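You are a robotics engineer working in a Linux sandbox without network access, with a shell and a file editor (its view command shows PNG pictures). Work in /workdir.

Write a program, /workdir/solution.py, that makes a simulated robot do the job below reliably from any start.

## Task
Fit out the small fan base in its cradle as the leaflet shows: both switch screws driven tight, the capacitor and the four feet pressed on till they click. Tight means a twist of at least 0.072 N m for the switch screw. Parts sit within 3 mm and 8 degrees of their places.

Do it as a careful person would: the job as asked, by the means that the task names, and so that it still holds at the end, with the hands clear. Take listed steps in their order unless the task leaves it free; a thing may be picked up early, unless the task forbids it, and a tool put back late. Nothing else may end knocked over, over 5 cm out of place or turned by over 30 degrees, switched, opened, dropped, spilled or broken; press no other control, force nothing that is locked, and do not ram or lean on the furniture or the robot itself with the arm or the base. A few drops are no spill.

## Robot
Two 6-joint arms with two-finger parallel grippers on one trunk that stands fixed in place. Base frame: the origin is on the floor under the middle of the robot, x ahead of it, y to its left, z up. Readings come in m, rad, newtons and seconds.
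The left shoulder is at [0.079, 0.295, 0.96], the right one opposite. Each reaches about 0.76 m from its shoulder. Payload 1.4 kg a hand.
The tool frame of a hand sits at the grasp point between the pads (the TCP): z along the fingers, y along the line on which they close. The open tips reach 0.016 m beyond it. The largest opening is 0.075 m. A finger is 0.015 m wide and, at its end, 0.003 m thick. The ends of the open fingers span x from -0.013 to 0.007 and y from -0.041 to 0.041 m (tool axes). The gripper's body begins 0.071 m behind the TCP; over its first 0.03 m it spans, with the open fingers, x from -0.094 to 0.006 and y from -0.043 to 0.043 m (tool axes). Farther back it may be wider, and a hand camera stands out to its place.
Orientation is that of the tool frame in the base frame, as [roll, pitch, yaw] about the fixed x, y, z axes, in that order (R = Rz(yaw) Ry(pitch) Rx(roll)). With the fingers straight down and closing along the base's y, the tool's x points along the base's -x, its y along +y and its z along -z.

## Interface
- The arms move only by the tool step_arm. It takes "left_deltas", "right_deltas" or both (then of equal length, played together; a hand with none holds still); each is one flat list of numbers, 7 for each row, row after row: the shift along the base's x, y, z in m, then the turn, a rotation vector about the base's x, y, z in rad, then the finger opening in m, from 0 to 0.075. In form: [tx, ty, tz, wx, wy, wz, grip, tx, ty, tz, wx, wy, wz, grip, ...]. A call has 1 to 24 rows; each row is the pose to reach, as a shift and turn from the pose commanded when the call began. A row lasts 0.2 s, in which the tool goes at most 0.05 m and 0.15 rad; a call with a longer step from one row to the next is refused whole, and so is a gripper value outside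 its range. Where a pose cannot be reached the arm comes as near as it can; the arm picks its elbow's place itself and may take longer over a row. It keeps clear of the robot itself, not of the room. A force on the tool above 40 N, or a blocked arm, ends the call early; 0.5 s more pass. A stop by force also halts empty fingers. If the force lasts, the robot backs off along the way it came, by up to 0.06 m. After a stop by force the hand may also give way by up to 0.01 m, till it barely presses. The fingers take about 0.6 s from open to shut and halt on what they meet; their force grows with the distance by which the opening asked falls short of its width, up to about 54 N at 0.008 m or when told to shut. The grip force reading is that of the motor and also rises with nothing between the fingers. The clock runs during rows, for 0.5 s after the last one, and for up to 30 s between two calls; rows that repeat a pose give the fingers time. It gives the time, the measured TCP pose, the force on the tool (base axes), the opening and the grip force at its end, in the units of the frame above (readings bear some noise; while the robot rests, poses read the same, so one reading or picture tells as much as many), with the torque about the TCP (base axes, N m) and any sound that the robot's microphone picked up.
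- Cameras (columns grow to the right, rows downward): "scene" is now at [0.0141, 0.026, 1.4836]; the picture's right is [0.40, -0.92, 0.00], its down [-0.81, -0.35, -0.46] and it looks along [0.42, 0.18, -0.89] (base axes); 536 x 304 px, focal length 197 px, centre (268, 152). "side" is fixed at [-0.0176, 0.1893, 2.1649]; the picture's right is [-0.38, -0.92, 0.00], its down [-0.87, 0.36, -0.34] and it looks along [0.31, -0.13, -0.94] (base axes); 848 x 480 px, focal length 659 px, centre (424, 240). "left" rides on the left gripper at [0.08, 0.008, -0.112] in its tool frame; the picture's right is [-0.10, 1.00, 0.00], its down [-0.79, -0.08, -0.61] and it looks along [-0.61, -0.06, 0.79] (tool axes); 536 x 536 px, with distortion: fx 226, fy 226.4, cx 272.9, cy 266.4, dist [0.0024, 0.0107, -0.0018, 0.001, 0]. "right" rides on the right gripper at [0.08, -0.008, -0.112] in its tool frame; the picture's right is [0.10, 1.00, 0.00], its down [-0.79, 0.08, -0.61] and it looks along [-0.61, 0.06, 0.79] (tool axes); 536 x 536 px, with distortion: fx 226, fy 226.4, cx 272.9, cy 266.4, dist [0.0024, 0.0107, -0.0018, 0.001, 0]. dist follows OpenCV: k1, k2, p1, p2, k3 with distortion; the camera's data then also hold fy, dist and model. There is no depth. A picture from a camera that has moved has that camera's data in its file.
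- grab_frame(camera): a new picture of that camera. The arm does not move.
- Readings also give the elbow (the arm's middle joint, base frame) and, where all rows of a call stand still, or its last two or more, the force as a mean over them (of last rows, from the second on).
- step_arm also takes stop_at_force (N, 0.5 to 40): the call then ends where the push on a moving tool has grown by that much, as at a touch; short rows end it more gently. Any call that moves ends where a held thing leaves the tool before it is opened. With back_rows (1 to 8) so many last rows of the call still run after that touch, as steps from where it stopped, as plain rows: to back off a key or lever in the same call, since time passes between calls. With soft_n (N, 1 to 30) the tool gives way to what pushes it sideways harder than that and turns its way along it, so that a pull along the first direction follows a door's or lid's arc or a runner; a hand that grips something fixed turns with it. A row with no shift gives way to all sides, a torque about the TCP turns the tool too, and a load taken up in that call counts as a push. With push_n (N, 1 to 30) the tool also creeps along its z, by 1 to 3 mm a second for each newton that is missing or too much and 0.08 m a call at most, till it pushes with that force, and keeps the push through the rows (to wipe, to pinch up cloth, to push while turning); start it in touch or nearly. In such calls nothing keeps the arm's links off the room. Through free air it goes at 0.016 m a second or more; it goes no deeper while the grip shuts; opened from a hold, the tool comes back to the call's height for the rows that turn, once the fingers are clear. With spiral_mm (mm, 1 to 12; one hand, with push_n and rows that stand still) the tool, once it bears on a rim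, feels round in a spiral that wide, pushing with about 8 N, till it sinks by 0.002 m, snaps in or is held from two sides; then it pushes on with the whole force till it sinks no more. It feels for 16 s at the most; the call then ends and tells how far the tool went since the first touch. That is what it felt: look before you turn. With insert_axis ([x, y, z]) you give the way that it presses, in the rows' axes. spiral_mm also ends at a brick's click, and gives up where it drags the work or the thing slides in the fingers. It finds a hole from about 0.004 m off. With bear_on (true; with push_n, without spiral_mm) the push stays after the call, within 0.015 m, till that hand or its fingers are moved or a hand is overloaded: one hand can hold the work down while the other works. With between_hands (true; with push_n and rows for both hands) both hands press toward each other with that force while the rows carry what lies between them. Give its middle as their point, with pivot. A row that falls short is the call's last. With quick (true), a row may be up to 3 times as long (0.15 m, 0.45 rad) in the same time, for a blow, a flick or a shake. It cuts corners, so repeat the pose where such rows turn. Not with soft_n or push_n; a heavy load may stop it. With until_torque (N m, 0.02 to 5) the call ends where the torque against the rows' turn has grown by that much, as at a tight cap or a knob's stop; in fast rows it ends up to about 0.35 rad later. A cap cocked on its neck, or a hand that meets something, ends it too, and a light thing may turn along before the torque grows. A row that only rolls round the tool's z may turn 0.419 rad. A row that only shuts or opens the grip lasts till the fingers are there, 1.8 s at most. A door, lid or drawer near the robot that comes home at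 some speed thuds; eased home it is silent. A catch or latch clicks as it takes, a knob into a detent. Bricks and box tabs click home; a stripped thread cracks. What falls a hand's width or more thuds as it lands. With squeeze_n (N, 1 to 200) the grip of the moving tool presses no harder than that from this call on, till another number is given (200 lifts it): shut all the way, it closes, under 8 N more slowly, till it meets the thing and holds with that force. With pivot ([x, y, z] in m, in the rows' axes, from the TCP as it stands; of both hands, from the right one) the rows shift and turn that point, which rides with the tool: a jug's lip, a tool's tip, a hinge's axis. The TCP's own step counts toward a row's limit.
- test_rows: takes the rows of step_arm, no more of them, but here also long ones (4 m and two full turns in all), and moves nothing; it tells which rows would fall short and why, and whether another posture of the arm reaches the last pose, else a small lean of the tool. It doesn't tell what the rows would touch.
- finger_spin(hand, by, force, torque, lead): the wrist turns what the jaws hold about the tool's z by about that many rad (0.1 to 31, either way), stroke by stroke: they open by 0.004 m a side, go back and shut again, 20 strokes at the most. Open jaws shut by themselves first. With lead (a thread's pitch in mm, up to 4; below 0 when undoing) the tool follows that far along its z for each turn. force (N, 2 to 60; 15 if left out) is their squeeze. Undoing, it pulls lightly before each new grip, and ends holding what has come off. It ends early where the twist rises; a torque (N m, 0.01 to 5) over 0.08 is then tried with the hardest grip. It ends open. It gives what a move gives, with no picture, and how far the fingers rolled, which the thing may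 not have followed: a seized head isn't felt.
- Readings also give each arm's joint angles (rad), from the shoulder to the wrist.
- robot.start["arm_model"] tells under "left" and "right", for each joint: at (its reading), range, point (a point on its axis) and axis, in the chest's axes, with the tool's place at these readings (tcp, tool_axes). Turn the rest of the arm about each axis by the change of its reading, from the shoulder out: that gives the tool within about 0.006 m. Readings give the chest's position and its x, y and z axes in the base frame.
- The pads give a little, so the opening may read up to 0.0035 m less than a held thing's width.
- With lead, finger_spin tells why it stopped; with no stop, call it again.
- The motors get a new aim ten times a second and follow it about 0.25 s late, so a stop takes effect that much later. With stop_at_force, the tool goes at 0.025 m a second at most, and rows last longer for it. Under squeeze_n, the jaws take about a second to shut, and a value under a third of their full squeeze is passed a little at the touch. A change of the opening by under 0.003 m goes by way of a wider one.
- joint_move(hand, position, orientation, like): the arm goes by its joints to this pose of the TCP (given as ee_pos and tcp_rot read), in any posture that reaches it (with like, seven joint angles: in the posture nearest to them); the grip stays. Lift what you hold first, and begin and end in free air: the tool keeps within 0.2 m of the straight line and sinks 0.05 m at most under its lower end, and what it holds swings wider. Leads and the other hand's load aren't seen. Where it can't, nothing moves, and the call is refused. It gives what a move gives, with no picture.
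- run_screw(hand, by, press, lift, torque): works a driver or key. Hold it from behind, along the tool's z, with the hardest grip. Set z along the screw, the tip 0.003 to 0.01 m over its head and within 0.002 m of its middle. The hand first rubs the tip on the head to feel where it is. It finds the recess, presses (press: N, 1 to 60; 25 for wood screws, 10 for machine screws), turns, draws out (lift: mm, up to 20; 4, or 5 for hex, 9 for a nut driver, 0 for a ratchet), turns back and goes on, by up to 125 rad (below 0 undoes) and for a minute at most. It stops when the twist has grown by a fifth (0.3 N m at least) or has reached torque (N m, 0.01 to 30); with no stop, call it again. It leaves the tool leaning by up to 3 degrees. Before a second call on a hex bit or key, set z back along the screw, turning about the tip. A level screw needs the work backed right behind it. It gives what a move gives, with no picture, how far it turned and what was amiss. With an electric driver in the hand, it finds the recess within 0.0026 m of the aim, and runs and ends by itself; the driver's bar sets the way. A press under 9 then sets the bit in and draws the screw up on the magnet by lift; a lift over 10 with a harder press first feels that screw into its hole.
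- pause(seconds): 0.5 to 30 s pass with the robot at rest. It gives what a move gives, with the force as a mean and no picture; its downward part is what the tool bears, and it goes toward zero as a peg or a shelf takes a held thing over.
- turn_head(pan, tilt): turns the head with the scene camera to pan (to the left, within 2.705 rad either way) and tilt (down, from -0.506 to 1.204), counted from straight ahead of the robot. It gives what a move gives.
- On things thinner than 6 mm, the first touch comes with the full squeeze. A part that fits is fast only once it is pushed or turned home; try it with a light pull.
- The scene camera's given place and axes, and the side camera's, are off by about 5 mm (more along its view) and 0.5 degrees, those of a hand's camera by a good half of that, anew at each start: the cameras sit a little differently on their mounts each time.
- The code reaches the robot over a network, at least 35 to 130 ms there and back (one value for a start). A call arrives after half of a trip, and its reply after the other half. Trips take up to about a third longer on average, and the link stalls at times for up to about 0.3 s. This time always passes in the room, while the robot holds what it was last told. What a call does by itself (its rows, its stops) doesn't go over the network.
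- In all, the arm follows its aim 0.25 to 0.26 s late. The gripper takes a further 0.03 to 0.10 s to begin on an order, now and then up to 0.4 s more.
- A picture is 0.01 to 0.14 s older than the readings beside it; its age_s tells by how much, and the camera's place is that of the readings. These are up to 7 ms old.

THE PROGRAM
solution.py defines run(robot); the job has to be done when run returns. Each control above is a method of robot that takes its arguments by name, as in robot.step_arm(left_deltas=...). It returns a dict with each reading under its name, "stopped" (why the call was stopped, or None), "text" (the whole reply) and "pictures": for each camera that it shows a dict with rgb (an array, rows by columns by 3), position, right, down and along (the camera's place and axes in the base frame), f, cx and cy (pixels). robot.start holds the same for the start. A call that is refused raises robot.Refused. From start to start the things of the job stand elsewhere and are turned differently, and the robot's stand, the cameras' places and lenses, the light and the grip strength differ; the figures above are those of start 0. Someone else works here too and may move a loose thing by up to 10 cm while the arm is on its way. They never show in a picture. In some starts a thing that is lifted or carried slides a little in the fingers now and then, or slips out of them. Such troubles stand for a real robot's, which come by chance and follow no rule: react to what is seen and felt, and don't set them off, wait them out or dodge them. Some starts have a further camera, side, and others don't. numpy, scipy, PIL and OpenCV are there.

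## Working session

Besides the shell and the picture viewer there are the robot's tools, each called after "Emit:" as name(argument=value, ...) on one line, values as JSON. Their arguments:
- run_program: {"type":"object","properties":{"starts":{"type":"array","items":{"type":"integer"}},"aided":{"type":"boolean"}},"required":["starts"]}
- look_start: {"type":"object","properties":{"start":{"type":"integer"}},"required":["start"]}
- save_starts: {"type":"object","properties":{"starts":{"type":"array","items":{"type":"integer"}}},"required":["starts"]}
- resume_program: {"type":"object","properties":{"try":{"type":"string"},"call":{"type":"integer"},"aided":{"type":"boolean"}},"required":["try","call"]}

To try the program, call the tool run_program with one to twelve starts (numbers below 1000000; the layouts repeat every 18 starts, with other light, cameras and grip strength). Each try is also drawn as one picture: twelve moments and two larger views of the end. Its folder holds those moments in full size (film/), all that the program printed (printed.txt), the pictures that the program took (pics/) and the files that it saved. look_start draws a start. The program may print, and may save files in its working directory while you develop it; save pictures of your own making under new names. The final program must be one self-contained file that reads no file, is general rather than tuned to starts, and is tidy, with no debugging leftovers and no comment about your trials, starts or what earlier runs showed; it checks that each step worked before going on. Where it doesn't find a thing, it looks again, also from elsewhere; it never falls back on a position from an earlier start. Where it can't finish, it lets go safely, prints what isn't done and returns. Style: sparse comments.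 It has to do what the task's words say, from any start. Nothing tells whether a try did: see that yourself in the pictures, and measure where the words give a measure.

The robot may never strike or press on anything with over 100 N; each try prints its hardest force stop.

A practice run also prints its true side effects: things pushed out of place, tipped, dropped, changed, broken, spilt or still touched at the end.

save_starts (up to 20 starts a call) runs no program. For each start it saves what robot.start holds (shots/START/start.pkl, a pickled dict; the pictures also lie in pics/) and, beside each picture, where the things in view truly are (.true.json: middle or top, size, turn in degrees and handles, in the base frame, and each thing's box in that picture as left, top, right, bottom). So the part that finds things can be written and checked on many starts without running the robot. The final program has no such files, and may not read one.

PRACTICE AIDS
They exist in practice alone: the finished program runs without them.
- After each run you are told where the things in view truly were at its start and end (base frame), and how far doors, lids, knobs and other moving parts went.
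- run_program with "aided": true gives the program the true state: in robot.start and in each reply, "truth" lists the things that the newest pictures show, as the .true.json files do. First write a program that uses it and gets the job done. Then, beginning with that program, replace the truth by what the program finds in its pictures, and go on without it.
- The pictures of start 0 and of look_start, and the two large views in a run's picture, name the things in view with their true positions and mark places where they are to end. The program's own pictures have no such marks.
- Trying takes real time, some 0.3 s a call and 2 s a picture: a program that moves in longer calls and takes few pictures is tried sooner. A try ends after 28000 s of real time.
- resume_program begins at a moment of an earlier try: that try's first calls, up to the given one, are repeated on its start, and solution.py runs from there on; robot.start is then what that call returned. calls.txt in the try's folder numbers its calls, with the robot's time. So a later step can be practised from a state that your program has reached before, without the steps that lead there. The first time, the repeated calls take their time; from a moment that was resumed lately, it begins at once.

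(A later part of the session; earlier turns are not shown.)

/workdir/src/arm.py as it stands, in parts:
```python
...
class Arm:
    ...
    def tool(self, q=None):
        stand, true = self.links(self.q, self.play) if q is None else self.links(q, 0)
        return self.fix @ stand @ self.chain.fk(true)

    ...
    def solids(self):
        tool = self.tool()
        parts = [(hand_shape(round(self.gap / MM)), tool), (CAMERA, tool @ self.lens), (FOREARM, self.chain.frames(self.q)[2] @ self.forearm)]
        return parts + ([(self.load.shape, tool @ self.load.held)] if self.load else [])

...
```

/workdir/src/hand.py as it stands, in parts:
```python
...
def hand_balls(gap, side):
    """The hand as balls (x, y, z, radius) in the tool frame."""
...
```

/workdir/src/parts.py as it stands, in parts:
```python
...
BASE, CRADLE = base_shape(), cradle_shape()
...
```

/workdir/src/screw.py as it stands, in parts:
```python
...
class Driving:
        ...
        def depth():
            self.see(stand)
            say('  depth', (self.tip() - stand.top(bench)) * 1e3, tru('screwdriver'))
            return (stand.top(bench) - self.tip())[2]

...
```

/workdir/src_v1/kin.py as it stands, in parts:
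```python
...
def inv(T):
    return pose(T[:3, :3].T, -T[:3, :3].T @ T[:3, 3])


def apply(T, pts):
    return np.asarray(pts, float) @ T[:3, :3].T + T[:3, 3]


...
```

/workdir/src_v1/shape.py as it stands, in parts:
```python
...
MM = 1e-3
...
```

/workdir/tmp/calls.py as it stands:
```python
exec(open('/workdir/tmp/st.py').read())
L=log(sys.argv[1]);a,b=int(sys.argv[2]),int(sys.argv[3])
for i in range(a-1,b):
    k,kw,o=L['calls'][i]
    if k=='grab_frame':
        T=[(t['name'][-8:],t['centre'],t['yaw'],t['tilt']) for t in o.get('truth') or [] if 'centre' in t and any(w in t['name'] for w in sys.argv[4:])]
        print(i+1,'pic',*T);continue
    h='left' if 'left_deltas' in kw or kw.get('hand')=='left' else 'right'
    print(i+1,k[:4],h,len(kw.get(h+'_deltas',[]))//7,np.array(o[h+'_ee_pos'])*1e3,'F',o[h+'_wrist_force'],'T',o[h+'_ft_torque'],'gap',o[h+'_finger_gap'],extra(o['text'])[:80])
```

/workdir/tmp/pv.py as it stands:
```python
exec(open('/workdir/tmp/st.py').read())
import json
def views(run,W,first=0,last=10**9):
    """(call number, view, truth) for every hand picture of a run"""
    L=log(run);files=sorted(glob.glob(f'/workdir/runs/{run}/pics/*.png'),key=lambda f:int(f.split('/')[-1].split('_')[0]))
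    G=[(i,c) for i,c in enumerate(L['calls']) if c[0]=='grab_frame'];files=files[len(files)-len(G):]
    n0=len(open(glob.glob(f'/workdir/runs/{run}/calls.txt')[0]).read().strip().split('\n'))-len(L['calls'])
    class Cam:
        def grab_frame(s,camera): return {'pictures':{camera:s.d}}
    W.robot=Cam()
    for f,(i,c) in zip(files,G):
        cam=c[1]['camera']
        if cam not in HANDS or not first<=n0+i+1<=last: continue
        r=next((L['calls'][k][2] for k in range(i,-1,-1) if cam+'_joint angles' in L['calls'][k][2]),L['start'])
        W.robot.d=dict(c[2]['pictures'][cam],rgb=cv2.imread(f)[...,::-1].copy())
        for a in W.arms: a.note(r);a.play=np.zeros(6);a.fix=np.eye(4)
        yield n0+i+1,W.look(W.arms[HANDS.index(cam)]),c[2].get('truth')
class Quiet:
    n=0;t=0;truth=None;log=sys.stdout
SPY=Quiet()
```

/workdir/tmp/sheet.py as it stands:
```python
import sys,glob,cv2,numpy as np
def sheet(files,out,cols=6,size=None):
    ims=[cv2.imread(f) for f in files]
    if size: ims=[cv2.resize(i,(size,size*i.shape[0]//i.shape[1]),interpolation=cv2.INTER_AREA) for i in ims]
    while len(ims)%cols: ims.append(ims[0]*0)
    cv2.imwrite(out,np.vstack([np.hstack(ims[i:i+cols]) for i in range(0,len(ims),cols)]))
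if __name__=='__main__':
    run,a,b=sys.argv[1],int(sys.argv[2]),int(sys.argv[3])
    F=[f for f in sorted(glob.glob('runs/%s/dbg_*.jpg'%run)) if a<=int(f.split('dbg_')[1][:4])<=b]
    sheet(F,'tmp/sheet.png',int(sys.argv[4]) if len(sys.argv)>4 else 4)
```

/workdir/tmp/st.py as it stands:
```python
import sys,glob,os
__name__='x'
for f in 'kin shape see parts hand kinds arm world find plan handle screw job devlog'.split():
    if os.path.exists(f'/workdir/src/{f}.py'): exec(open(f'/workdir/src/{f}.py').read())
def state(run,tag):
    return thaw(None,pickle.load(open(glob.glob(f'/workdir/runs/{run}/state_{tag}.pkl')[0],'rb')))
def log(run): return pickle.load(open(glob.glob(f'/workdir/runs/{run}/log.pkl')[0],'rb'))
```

```bash
cd /workdir; awk '$1>=110 && $1<=680' runs/029_start51/log.txt | cut -c1-200 | grep -v "search" | head -50; python tmp/calls.py 029_start51 111 158 weight | cut -c1-170
```

```text
110 173s check terminal share 0.94 n 158 base 0.88 [ 0.2 -0.1 -0.4  2.8  8.3  5.2] TRUE [-3, -1, 0] tilt 0
110 173s STEP 8 real 59 s
110 173s CHECKPOINT 8
110 173s move weight left cost 7.2 tilt 40 None 0.0 rough
114 183s confirm weight share 0.90 presence 0.90 base 0.98 [ 0.88 -0.25  0.23]
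156 216s take weight left q2 0.78 slack 6 room 1 off 23.7 n 15 [-32.6  -3.8 -12.3   3.3 -96.5   2.7] gap 53.0 of 47.3 share 0.00 base 0.65
158 220s move weight left cost 9.0 tilt 40 None 0.0 rough
162 229s confirm weight share 0.92 presence 0.98 base 1.00 [-0.   -0.44 -0.15]
200 262s take weight left q2 0.75 slack 6 room 1 off 21.4 n 14 [-29.8  -6.   -9.7  13.9 -79.8   8.4] gap 53.0 of 47.8 share 0.00 base 0.60
202 265s move weight left cost 9.7 tilt 41 None 0.0 rough
206 275s confirm weight share 0.85 presence 0.94 base 0.98 [-0.38  0.59 -0.22]
242 304s take weight left q2 0.50 slack 6 room 2 off 7.1 n 13 [-10.3  -1.9  -2.2  -3.  -40.9   3.1] gap 53.0 of 46.7 share 0.00 base 0.62
244 308s move weight left cost 11.2 tilt 37 None 0.0 rough
248 316s confirm weight share 0.92 presence 0.98 base 0.93 [ 0.14 -0.58  0.32]
291 350s take weight left q2 0.61 slack 6 room 1 off 23.9 n 16 [-32.8  -8.5 -11.6  22.4 -91.7  -0.8] gap 53.0 of 47.3 share 0.00 base 0.63
293 354s move weight left cost 12.8 tilt 42 None 0.0 rough
297 363s confirm weight share 0.95 presence 0.98 base 0.95 [ 0.1  -0.14 -0.44]
348 403s take weight left q2 0.82 slack 6 room -2 off 30.6 n 20 [ -45.5    3.    -8.8  -13.  -168.3  -35.8] gap 60.0 of 53.9 share 0.00 base 0.61
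350 407s move weight left cost 12.0 tilt 48 None 0.0 rough
352 413s confirm weight share 0.87 presence 0.90 base 0.79 [ 0.29 -0.76  0.24]
415 460s take weight left q2 0.68 slack 6 room -3 off 35.7 n 25 [ -48.    12.2  -15.1  -11.4 -135.7   48.3] gap 42.0 of 35.9 share 0.96 base 0.00
417 464s move weight left cost 14.0 tilt 37 None 0.0 rough
421 475s confirm weight share 0.97 presence 0.89 base 0.93 [ 1.  -1.3  1. ]
481 521s take weight left q2 0.49 slack 6 room 1 off 22.2 n 23 [-30.3  -8.2 -10.9  20.7 -80.3  -1.2] gap 53.0 of 47.0 share 0.00 base 0.65
483 525s move weight left cost 10.8 tilt 25 None 0.0 rough
485 531s confirm weight share 0.97 presence 0.93 base 0.98 [0.08 0.24 0.24]
548 576s take weight left q2 0.38 slack 6 room -0 off 32.5 n 25 [   2.5    5.7  -44.8 -109.2   -3.7   33. ] gap 45.0 of 38.7 share 0.97 base 0.92
550 581s move weight left cost 12.3 tilt 35 None 0.0 rough
553 591s confirm weight share 0.81 presence 0.97 base 0.90 [-0.47 -0.24 -0.44]
553 591s grip no longer fits
553 591s move weight left cost 12.1 tilt 39 None 0.0 rough
555 596s confirm weight share 0.81 presence 0.97 base 0.76 [-0.03 -0.32 -0.11]
555 596s grip no longer fits
555 596s move weight left cost 13.3 tilt 56 None 0.0 rough
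557 600s confirm weight share 0.86 presence 0.99 base 0.64 [ 0.3  -0.62  0.27]
621 646s take weight left q2 0.63 slack 6 room -4 off 37.6 n 26 [ -53.1    4.3   -9.9   30.5 -168.8   74.4] gap 42.5 of 36.2 share 0.96 base 0.00
623 650s move weight left cost 14.8 tilt 42 None 0.0 rough
627 661s confirm weight share 0.99 presence 0.99 base 0.95 [-0.8 -3.1  0.8]
677 701s take weight left q2 0.81 slack 6 room -3 off 31.4 n 18 [ -46.2    1.9  -10.2   -8.7 -158.3  -45.2] gap 58.7 of 52.3 share 0.00 base 0.65
679 705s EXC the weight does not go in
679 705s STEP 9 real 1175 s
679 705s CHECKPOINT 9
679 705s move plate left cost 3.0 tilt 30 None 0.0 
111 step left 10 [679.7 144.  845.1] F [8.0, -2.1, -0.3] T [0.09, 0.05, -0.03] gap 0.053 
112 pic ('t weight', [0.685, 0.12, 0.749], -80.0, 0)
113 step left 16 [678.2 173.3 872. ] F [11.1, -3.1, -0.6] T [-0.02, 0.11, -0.07] gap 0.053 
114 pic ('t weight', [0.685, 0.12, 0.749], -80.0, 0)
115 step left 17 [678.  144.4 828.6] F [1.2, 0.0, 1.7] T [0.02, 0.09, 0.04] gap 0.053 
116 pic ('t weight', [0.685, 0.12, 0.749], -80.0, 0)
117 step left 5 [676.1 139.7 816.9] F [-2.8, 1.3, 2.9] T [0.03, 0.08, 0.0] gap 0.053 
118 pic ('t weight', [0.685, 0.12, 0.749], -80.0, 0)
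119 step left 3 [677.  138.9 819.1] F [3.6, -1.4, -0.2] T [-0.02, 0.05, 0.04] gap 0.053 
120 pic ('t weight', [0.685, 0.12, 0.749], -80.0, 0)
121 step left 3 [677.9 138.8 819.6] F [3.8, -1.1, 0.3] T [0.03, 0.08, -0.05] gap 0.053 
122 pic ('t weight', [0.685, 0.12, 0.749], -80.0, 0)
123 step left 3 [678.2 133.4 805.6] F [1.4, 0.0, 2.2] T [0.0, 0.11, -0.11] gap 0.053 
124 pic ('t weight', [0.685, 0.12, 0.749], -80.0, 0)
125 step left 3 [678.5 134.9 806.1] F [-8.0, 2.2, -0.7] T [-0.03, -0.08, -0.03] gap 0.053 
126 pic ('t weight', [0.685, 0.12, 0.749], -80.0, 0)
127 step left 3 [682.3 130.1 799.2] F [0.4, 0.9, 3.3] T [0.03, 0.17, -0.06] gap 0.053 
128 pic ('t weight', [0.685, 0.12, 0.749], -80.0, 0)
129 step left 3 [683.5 129.9 799.7] F [-2.8, 1.1, -0.2] T [0.01, -0.04, -0.05] gap 0.053 
130 pic ('t weight', [0.685, 0.12, 0.749], -80.0, 0)
131 step left 3 [684.1 130.4 799.2] F [1.1, 0.3, 0.7] T [0.03, -0.05, 0.02] gap 0.053 
132 pic ('t weight', [0.685, 0.12, 0.749], -80.0, 0)
133 step left 3 [684.5 130.6 799.2] F [-4.1, 1.8, -1.1] T [-0.05, -0.04, -0.04] gap 0.053 
134 pic ('t weight', [0.685, 0.12, 0.749], -80.0, 0)
135 step left 3 [684.3 129.9 799.4] F [2.1, -0.5, 0.2] T [0.11, -0.01, -0.04] gap 0.053 
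136 pic ('t weight', [0.685, 0.12, 0.749], -80.0, 0)
137 step left 4 [691.4 128.1 792.6] F [-3.4, 1.7, 5.5] T [0.12, 0.25, -0.08] gap 0.053 
138 pic ('t weight', [0.685, 0.12, 0.749], -80.0, 0)
139 step left 3 [693.  128.5 792.7] F [-8.5, 4.2, 0.6] T [0.05, -0.01, -0.05] gap 0.053 
140 pic ('t weight', [0.685, 0.12, 0.749], -80.0, 0)
141 step left 3 [692.6 128.3 793.3] F [-4.9, 1.2, 0.9] T [0.06, 0.02, 0.04] gap 0.053 
142 pic ('t weight', [0.685, 0.12, 0.749], -80.0, 0)
143 step left 3 [692.5 128.1 793.1] F [-4.7, 1.9, 1.6] T [0.04, 0.05, -0.01] gap 0.053 
144 pic ('t weight', [0.685, 0.12, 0.749], -80.0, 0)
145 step left 3 [692.4 128.3 793.3] F [7.3, -2.2, 1.4] T [0.13, 0.14, 0.03] gap 0.053 
146 pic ('t weight', [0.685, 0.12, 0.749], -80.0, 0)
147 step left 5 [693.2 127.6 790.7] F [-12.9, 4.4, 7.8] T [0.21, 0.25, 0.04] gap 0.053 
148 pic ('t weight', [0.685, 0.12, 0.749], -80.0, 0)
149 step left 3 [694.2 128.6 790.9] F [-5.6, 1.3, 4.1] T [0.18, 0.13, 0.02] gap 0.053 
150 pic ('t weight', [0.685, 0.12, 0.749], -80.0, 0)
151 step left 3 [694.2 128.7 791. ] F [-4.8, 2.4, 3.9] T [0.16, 0.12, 0.02] gap 0.053 
152 pic ('t weight', [0.685, 0.12, 0.749], -80.0, 0)
153 step left 3 [694.3 128.8 791.2] F [11.3, -2.0, 4.9] T [0.34, 0.44, 0.05] gap 0.053 
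154 pic ('t weight', [0.685, 0.12, 0.749], -80.0, 0)
155 step left 3 [694.7 129.  792.2] F [8.9, -1.6, 4.4] T [0.32, 0.3, 0.02] gap 0.053 
156 pic ('t weight', [0.685, 0.12, 0.749], -80.0, 0)
157 step left 2 [695.7 129.4 794. ] F [11.6, -2.7, 1.8] T [0.19, 0.27, 0.07] gap 0.053 
158 step left 10 [678.8 142.3 836.5] F [-1.4, -0.3, -2.8] T [0.01, -0.08, 0.04] gap 0.053 
```

```bash
cd /workdir; cat > tmp/q.py <<'E'
exec(open('/workdir/tmp/pv.py').read())
run='029_start51'
W=state(run,'8');a=W.arms[0]
for t in W.things:
    if t.name=='weight': wt=t
for n0 in (138,156,200,242,291,348,415,481,548,621,677):
  for n,v,tr in views(run,W,n0-1,n0):
    T=a.tool();g=round(a.gap/MM);b=hand_balls(g,1);p=apply(T,b[:,:3]);out=[]
    for sh,M in W.solids():
        d=sh.depth(apply(inv(M),p))-b[:,3]
        if d.min()<0.02: out.append((next((t.name for t in W.things if t.T is M),'base' if sh is BASE else 'cradle' if sh is CRADLE else 'leaf'),round(d.min()*1e3,1),(b[d.argmin()]*1e3).round().astype(int).tolist()))
    print(n,'base %.2f'%v.share,'tcp',apply(inv(W.base),T[:3,3])*1e3,'cam',apply(inv(W.base),v.T[:3,3])*1e3,'z',T[:3,2]*100,'x',T[:3,0]*100,out)
E
python tmp/q.py; python tmp/sheet.py 029_start51 110 300 5
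```

```text
138 base 0.64 tcp [125.6 -13.5  53.9] cam [-12.3 -15.2  82.6] z [ 68.   -9.6 -72.7] x [-72.3 -25.6 -64.2] [('base', np.float64(0.5), [10, 49, -60, 0]), ('cradle', np.float64(12.0), [8, 43, -38, 0]), ('weight', np.float64(14.2), [6, 29, 16, 0]), ('terminal', np.float64(18.7), [86, 8, -120, 18]), ('capacitor', np.float64(13.1), [86, 8, -120, 18])]
156 base 0.61 tcp [129.7 -12.7  52.5] cam [ -9.1 -17.1  76.2] z [ 70.6  -7.1 -70.5] x [-69.6 -25.3 -67.2] [('base', np.float64(-0.8), [10, 49, -60, 0]), ('cradle', np.float64(10.4), [86, 8, -120, 18]), ('weight', np.float64(13.4), [6, 29, 16, 0]), ('terminal', np.float64(12.2), [86, 8, -120, 18]), ('capacitor', np.float64(8.9), [86, 8, -120, 18])]
200 base 0.63 tcp [126.2 -17.8  48.9] cam [-11.9  -7.   74.8] z [ 68.3 -14.8 -71.5] x [-73.  -17.8 -66. ] [('base', np.float64(1.7), [10, 49, -60, 0]), ('cradle', np.float64(9.2), [86, 8, -120, 18]), ('weight', np.float64(9.7), [6, 29, 16, 0]), ('terminal', np.float64(5.4), [86, 8, -120, 18]), ('capacitor', np.float64(13.0), [86, 8, -120, 18])]
242 base 0.00 tcp [124.  -19.7  35.6] cam [-13.8 -11.   64.2] z [ 67.9   0.1 -73.4] x [-73.4   0.3 -67.9] [('base', np.float64(1.2), [10, 49, -60, 0]), ('cradle', np.float64(4.9), [8, -27, -38, 0]), ('weight', np.float64(2.9), [6, 27, 16, 0]), ('terminal', np.float64(1.5), [86, 8, -120, 18]), ('capacitor', np.float64(10.3), [86, 8, -120, 18])]
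291 base 0.60 tcp [128.4 -16.9  52.2] cam [ -8.9 -24.9  82.9] z [ 67.3  -7.1 -73.7] x [-71.9 -29.7 -62.8] [('base', np.float64(-0.3), [10, 49, -60, 0]), ('cradle', np.float64(4.6), [86, 8, -120, 18]), ('weight', np.float64(12.2), [6, 29, 16, 0]), ('capacitor', np.float64(6.1), [86, 8, -120, 18])]
348 base 0.61 tcp [137.8 -31.2  57.3] cam [ 3.9 11.8 66.4] z [ 77.8 -10.8 -61.8] x [-57.5  27.4 -77.1] [('base', np.float64(-0.1), [10, -52, -60, 0]), ('cradle', np.float64(-0.6), [86, 8, -120, 18]), ('terminal', np.float64(-4.4), [86, 8, -120, 18]), ('capacitor', np.float64(13.4), [86, 8, -120, 18])]
415 base 0.00 tcp [120.9 -13.   69.1] cam [ 85.8 123.4  72.9] z [ 38.8 -72.3 -57.1] x [  1.7  62.5 -78. ] [('base', np.float64(-0.7), [8, -36, -34, 0]), ('cradle', np.float64(13.2), [-4, -25, 7, 0])]
481 base 0.63 tcp [127.5 -17.5  50. ] cam [ -9.  -25.4  84. ] z [ 65.4  -6.2 -75.4] x [-73.6 -28.3 -61.5] [('base', np.float64(-0.3), [10, 49, -60, 0]), ('cradle', np.float64(5.8), [86, 8, -120, 18]), ('weight', np.float64(10.4), [6, 29, 16, 0]), ('capacitor', np.float64(6.3), [86, 8, -120, 18])]
548 base 0.92 tcp [ 88.  -20.   62.7] cam [ 48.8 -98.9 172.7] z [ 32.9  -3.  -94.4] x [  8.2 -99.5   6. ] [('base', np.float64(-0.2), [6, 23, 16, 0]), ('cradle', np.float64(0.2), [-4, 25, 16, 0]), ('capacitor', np.float64(15.5), [7, 37, -30, 0])]
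621 base 0.00 tcp [121.6 -12.9  72.7] cam [ 87.7 121.8  48.6] z [ 34.1 -84.  -42.3] x [ -3.7  43.7 -89.8] [('base', np.float64(-0.8), [8, -38, -38, 0]), ('cradle', np.float64(14.5), [6, -25, 10, 0]), ('plate', np.float64(18.5), [86, 8, -120, 18])]
677 base 0.62 tcp [131.9 -33.2  59.5] cam [-3.5  3.7 72.1] z [ 76.9  -6.3 -63.6] x [-60.2  26.3 -75.4] [('base', np.float64(-0.0), [9, -51, -53, 0]), ('cradle', np.float64(5.3), [86, 8, -120, 18]), ('terminal', np.float64(1.5), [86, 8, -120, 18]), ('capacitor', np.float64(11.3), [86, 8, -120, 18])]
```

```bash
cd /workdir; cat tmp/ed.py; cat src/see.py | sed -n 1,160p; sed -n 1,107p src/shape.py | grep -n "def \|class "
```

```text
def sub(f,a,b,n=1):
    f='/workdir/src/'+f+'.py' if '/' not in f else f
    s=open(f).read();assert s.count(a)>=1,(f,a);open(f,'w').write(s.replace(a,b) if n==0 else s.replace(a,b,n))
def redef(f,start,end,new):
    """replace from the text start up to (not including) the text end"""
    f='/workdir/src/'+f+'.py';s=open(f).read();i=s.index(start);j=s.index(end,i+1) if end else len(s);open(f,'w').write(s[:i]+new+s[j:])


# ---------------------------------------------------------------- pictures

class View:
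    """A picture, its camera's pose T and the shapes that may hide things in it."""

    def __init__(self, pic):
        self.rgb = pic['rgb']
        self.f = np.array([pic['f'], pic.get('fy', pic['f'])], float)
        self.c = np.array([pic['cx'], pic['cy']], float)
        self.dist = np.array(pic.get('dist', np.zeros(5)), float)
        U, _, V = np.linalg.svd(np.array([pic['right'], pic['down'], pic['along']], float).T)
        self.told = pose(U @ V, pic['position'])
        self.T = self.told.copy()
        self.hiders = []

    def img(self):
        img = cv2.GaussianBlur(self.rgb.astype(np.float32), (0, 0), 0.6)
        return img * np.float32(170 / max(np.percentile(img[::2, ::2], 90), 20))

    def pixels(self, X):
        x, y = (X[:, :2] / np.maximum(X[:, 2:], 1e-3)).clip(-3, 3).T
        k1, k2, p1, p2, k3 = self.dist
        r = x * x + y * y
        g = 1 + r * (k1 + r * (k2 + r * k3))
        return np.c_[x * g + 2 * p1 * x * y + p2 * (r + 2 * x * x), y * g + p1 * (r + 2 * y * y) + 2 * p2 * x * y] * self.f + self.c

    def project(self, pts):
        return self.pixels(apply(inv(self.T), np.atleast_2d(pts)))

    def rays(self, uv):
        K = np.array([[self.f[0], 0, self.c[0]], [0, self.f[1], self.c[1]], [0, 0, 1]])
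        n = cv2.undistortPoints(np.asarray(uv, float).reshape(-1, 1, 2), K, self.dist)[:, 0]
        return np.c_[n, np.ones(len(n))] @ self.T[:3, :3].T

    def on_level(self, uv, z):
        d = self.rays(uv)
        return self.T[:3, 3] + d * ((z - self.T[2, 3]) / np.minimum(d[:, 2], -1e-3))[:, None]

    def inside(self, uv, rim=3):
        h, w = self.rgb.shape[:2]
        return (uv[:, 0] > rim) & (uv[:, 0] < w - 1 - rim) & (uv[:, 1] > rim) & (uv[:, 1] < h - 1 - rim)

    def hidden(self, pts, but=None):
        hid = np.zeros(len(pts), bool)
        for shape, T, grow in self.hiders:
            if T is not but:
                back = inv(T)
                hid |= shape.blocks(apply(back, pts), apply(back, self.T[:3, 3]), grow)
        return hid

    def colours(self, uv):
        uv = np.asarray(uv, np.float32)
        rows = uv.reshape(len(uv), -1, 2)
        out = cv2.remap(self.img, rows[..., 0], rows[..., 1], cv2.INTER_LINEAR, borderMode=cv2.BORDER_REPLICATE)
        return out.reshape(uv.shape[:-1] + (3,))

    def visible(self, shape, T):
        idx = shape.seen(apply(inv(T), self.T[:3, 3]))
        pts = apply(T, shape.P[idx])
        X = apply(inv(self.T), pts)
        ok = self.inside(self.pixels(X)) & (X[:, 2] > 0.01)
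        ok[ok] = ~self.hidden(pts[ok])
        return idx[ok]

    def contour(self, shape, T, idx):
        M = inv(self.T) @ T
        X = apply(M, shape.P[idx])
        uv = self.pixels(X)
        t = self.pixels(X + shape.tan[idx] @ M[:3, :3].T * 1e-4) - uv
        t /= np.linalg.norm(t, axis=1)[:, None] + 1e-12
        facing = np.sum(X * (shape.n1[idx] @ M[:3, :3].T), 1) < 0
        return X, uv, t[:, ::-1] * (-1, 1) * np.where(facing, 1, -1)[:, None]

    def edges(self, uv, n, reach, tone=None):
        """For each point the offset along its normal to the likeliest edge, and that edge's contrast."""
        s = np.arange(-math.ceil(reach * 2) - 2, math.ceil(reach * 2) + 3) * 0.5
        line = uv[:, None] + n[:, None] * s[:, None]
        t = (n[:, ::-1] * (1, -1))[:, None]
        c = (self.colours(line) + self.colours(line + t * 0.8) + self.colours(line - t * 0.8)) / 3
        fall = c[:, :-2] - c[:, 2:]
        g = np.linalg.norm(fall, axis=2)
        mid, s = g[:, 1:-1], s[2:-2]
        score = np.sqrt(mid) * ((mid >= g[:, :-2]) & (mid > g[:, 2:])) * np.exp(-0.7 * (s / reach) ** 2)
        if tone is not None:
            score *= fall[:, 1:-1] @ tone > 0
        k, i = score.argmax(1), np.arange(len(uv))
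        a, b, c = g[i, k], g[i, k + 1], g[i, k + 2]
        return s[k] + 0.25 * (a - c) / np.minimum(a - 2 * b + c, -1e-6), b * (score[i, k] > 0)


class Fit:
    def __init__(self, T, info, share, count, score=0.0):
        self.T, self.info, self.share, self.count, self.score = T, info, share, count, score


def fit_edges(shape, T, views, sigma, reaches=(5, 3, 2, 1.5, 1.5), prior=None):
    """Move a shape onto the pictures' edges. sigma: how far it may stray from the prior, in its own axes."""
    prior = T if prior is None else prior
    shapes = shape if isinstance(shape, list) else [shape] * len(views)
    stiff = np.diag(1 / np.square(sigma)) if np.ndim(sigma) == 1 else sigma
    info, share, count, seen = np.zeros((6, 6)), 0.0, 0, None
    for turn, reach in enumerate(reaches):
        if turn % 2 == 0:
            seen = [v.visible(s, T) for v, s in zip(views, shapes)]
        J, r, g = [], [], []
        for v, shape, idx in zip(views, shapes, seen):
            if len(idx):
                X, uv, n = v.contour(shape, T, idx)
                off, contrast = v.edges(uv, n, reach, shape.tone)
                m = n * v.f / X[:, 2:]
                m = np.c_[m, -np.sum(m * X[:, :2], 1) / X[:, 2]] @ v.T[:3, :3].T @ T[:3, :3]
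                J.append(np.c_[m, np.cross(shape.P[idx], m)])
                r.append(off)
                g.append(contrast)
        if not J:
            return Fit(T, info, 0.0, 0)
        J, r, g = np.vstack(J), np.concatenate(r), np.concatenate(g)
        trust = np.clip((g - 3) / 20, 0, 1)
        x, away = np.zeros(6), untwist(inv(prior) @ T)
        for scale in (0.6 * reach, 0.35 * reach, 0.25 * reach):
            w = trust / (1 + ((r - J @ x) / scale) ** 2) ** 2 / max(0.6, 0.3 * reach) ** 2
            info = J.T @ (J * w[:, None])
            x = np.linalg.solve(info + stiff, J.T @ (w * r) - stiff @ away)
        T = T @ twist(x)
        count = len(r)
        share = float(np.mean((abs(r - J @ x) < 0.8) & (g > 6)))
    away = untwist(inv(prior) @ T)
    return Fit(T, info, share, count, np.sum(trust * np.exp(-((r - J @ x) / 0.7) ** 2) - 0.3) / len(views) - away @ stiff @ away / 4)


def swing_to_match(shape, T, view, span, rolls=(0.0,)):
    """Turn the camera so that the shape's edges lie on the picture's; the search covers span pixels either way."""
    img = cv2.GaussianBlur(view.img, (0, 0), 1.0)
    gx, gy = cv2.Sobel(img, cv2.CV_32F, 1, 0, scale=0.125), cv2.Sobel(img, cv2.CV_32F, 0, 1, scale=0.125)
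    maps = []
    for a in np.arange(8) * math.pi / 8:
        along = np.linalg.norm(gx * math.cos(a) + gy * math.sin(a), axis=2)
        across = np.linalg.norm(gy * math.cos(a) - gx * math.sin(a), axis=2)
        maps.append(cv2.GaussianBlur(np.clip(along - across, 0, 12), (0, 0), 1.2))
    maps = np.pad(np.array(maps), ((0, 0), (1, 1), (1, 1)))
    idx = view.visible(shape, T)
    if len(idx) < 20:
        return view.T
    idx = idx[::max(1, len(idx) // 250)]
    X, uv, n = view.contour(shape, T, idx)
    kind = np.round(np.arctan2(n[:, 1], n[:, 0]) * 8 / math.pi).astype(int) % 8
    aim = unit(X.mean(0))
    a = unit(np.cross(aim, EY))
    steps = np.arange(-span, span + 1, 2.5) / view.f[0]
    best = (-1, None)
    for i, roll in ((i, roll) for i in steps for roll in rolls):
        R = Rotation.from_rotvec(i * a + roll * aim + np.outer(steps, np.cross(aim, a))).as_matrix()
        px = np.round(view.pixels((X @ R.transpose(0, 2, 1)).reshape(-1, 3))).astype(int).reshape(len(R), -1, 2) + 1
        score = maps[kind, px[..., 1].clip(0, maps.shape[1] - 1), px[..., 0].clip(0, maps.shape[2] - 1)].sum(1)
        if score.max() > best[0]:
            best = score.max(), R[score.argmax()]
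    return view.T @ pose(best[1].T)
8:def rect(w, d, r=0.0, at=(0, 0)):
17:def disc(d, at=(0, 0), n=16):
22:class Shape:
25:    def __init__(self, step=2.0, tone=None):
28:    def edge(self, a, b, n1, n2, outline_only):
34:    def prism(self, low, z0, z1, high=None, T=None, edges='tbs', solid=True, inward=False):
56:    def mark(self, poly, z, T=None):
63:    def done(self):
74:    def blocks(self, pts, eye, grow=0.0):
92:    def seen(self, eye):
99:    def depth(self, pts):
```

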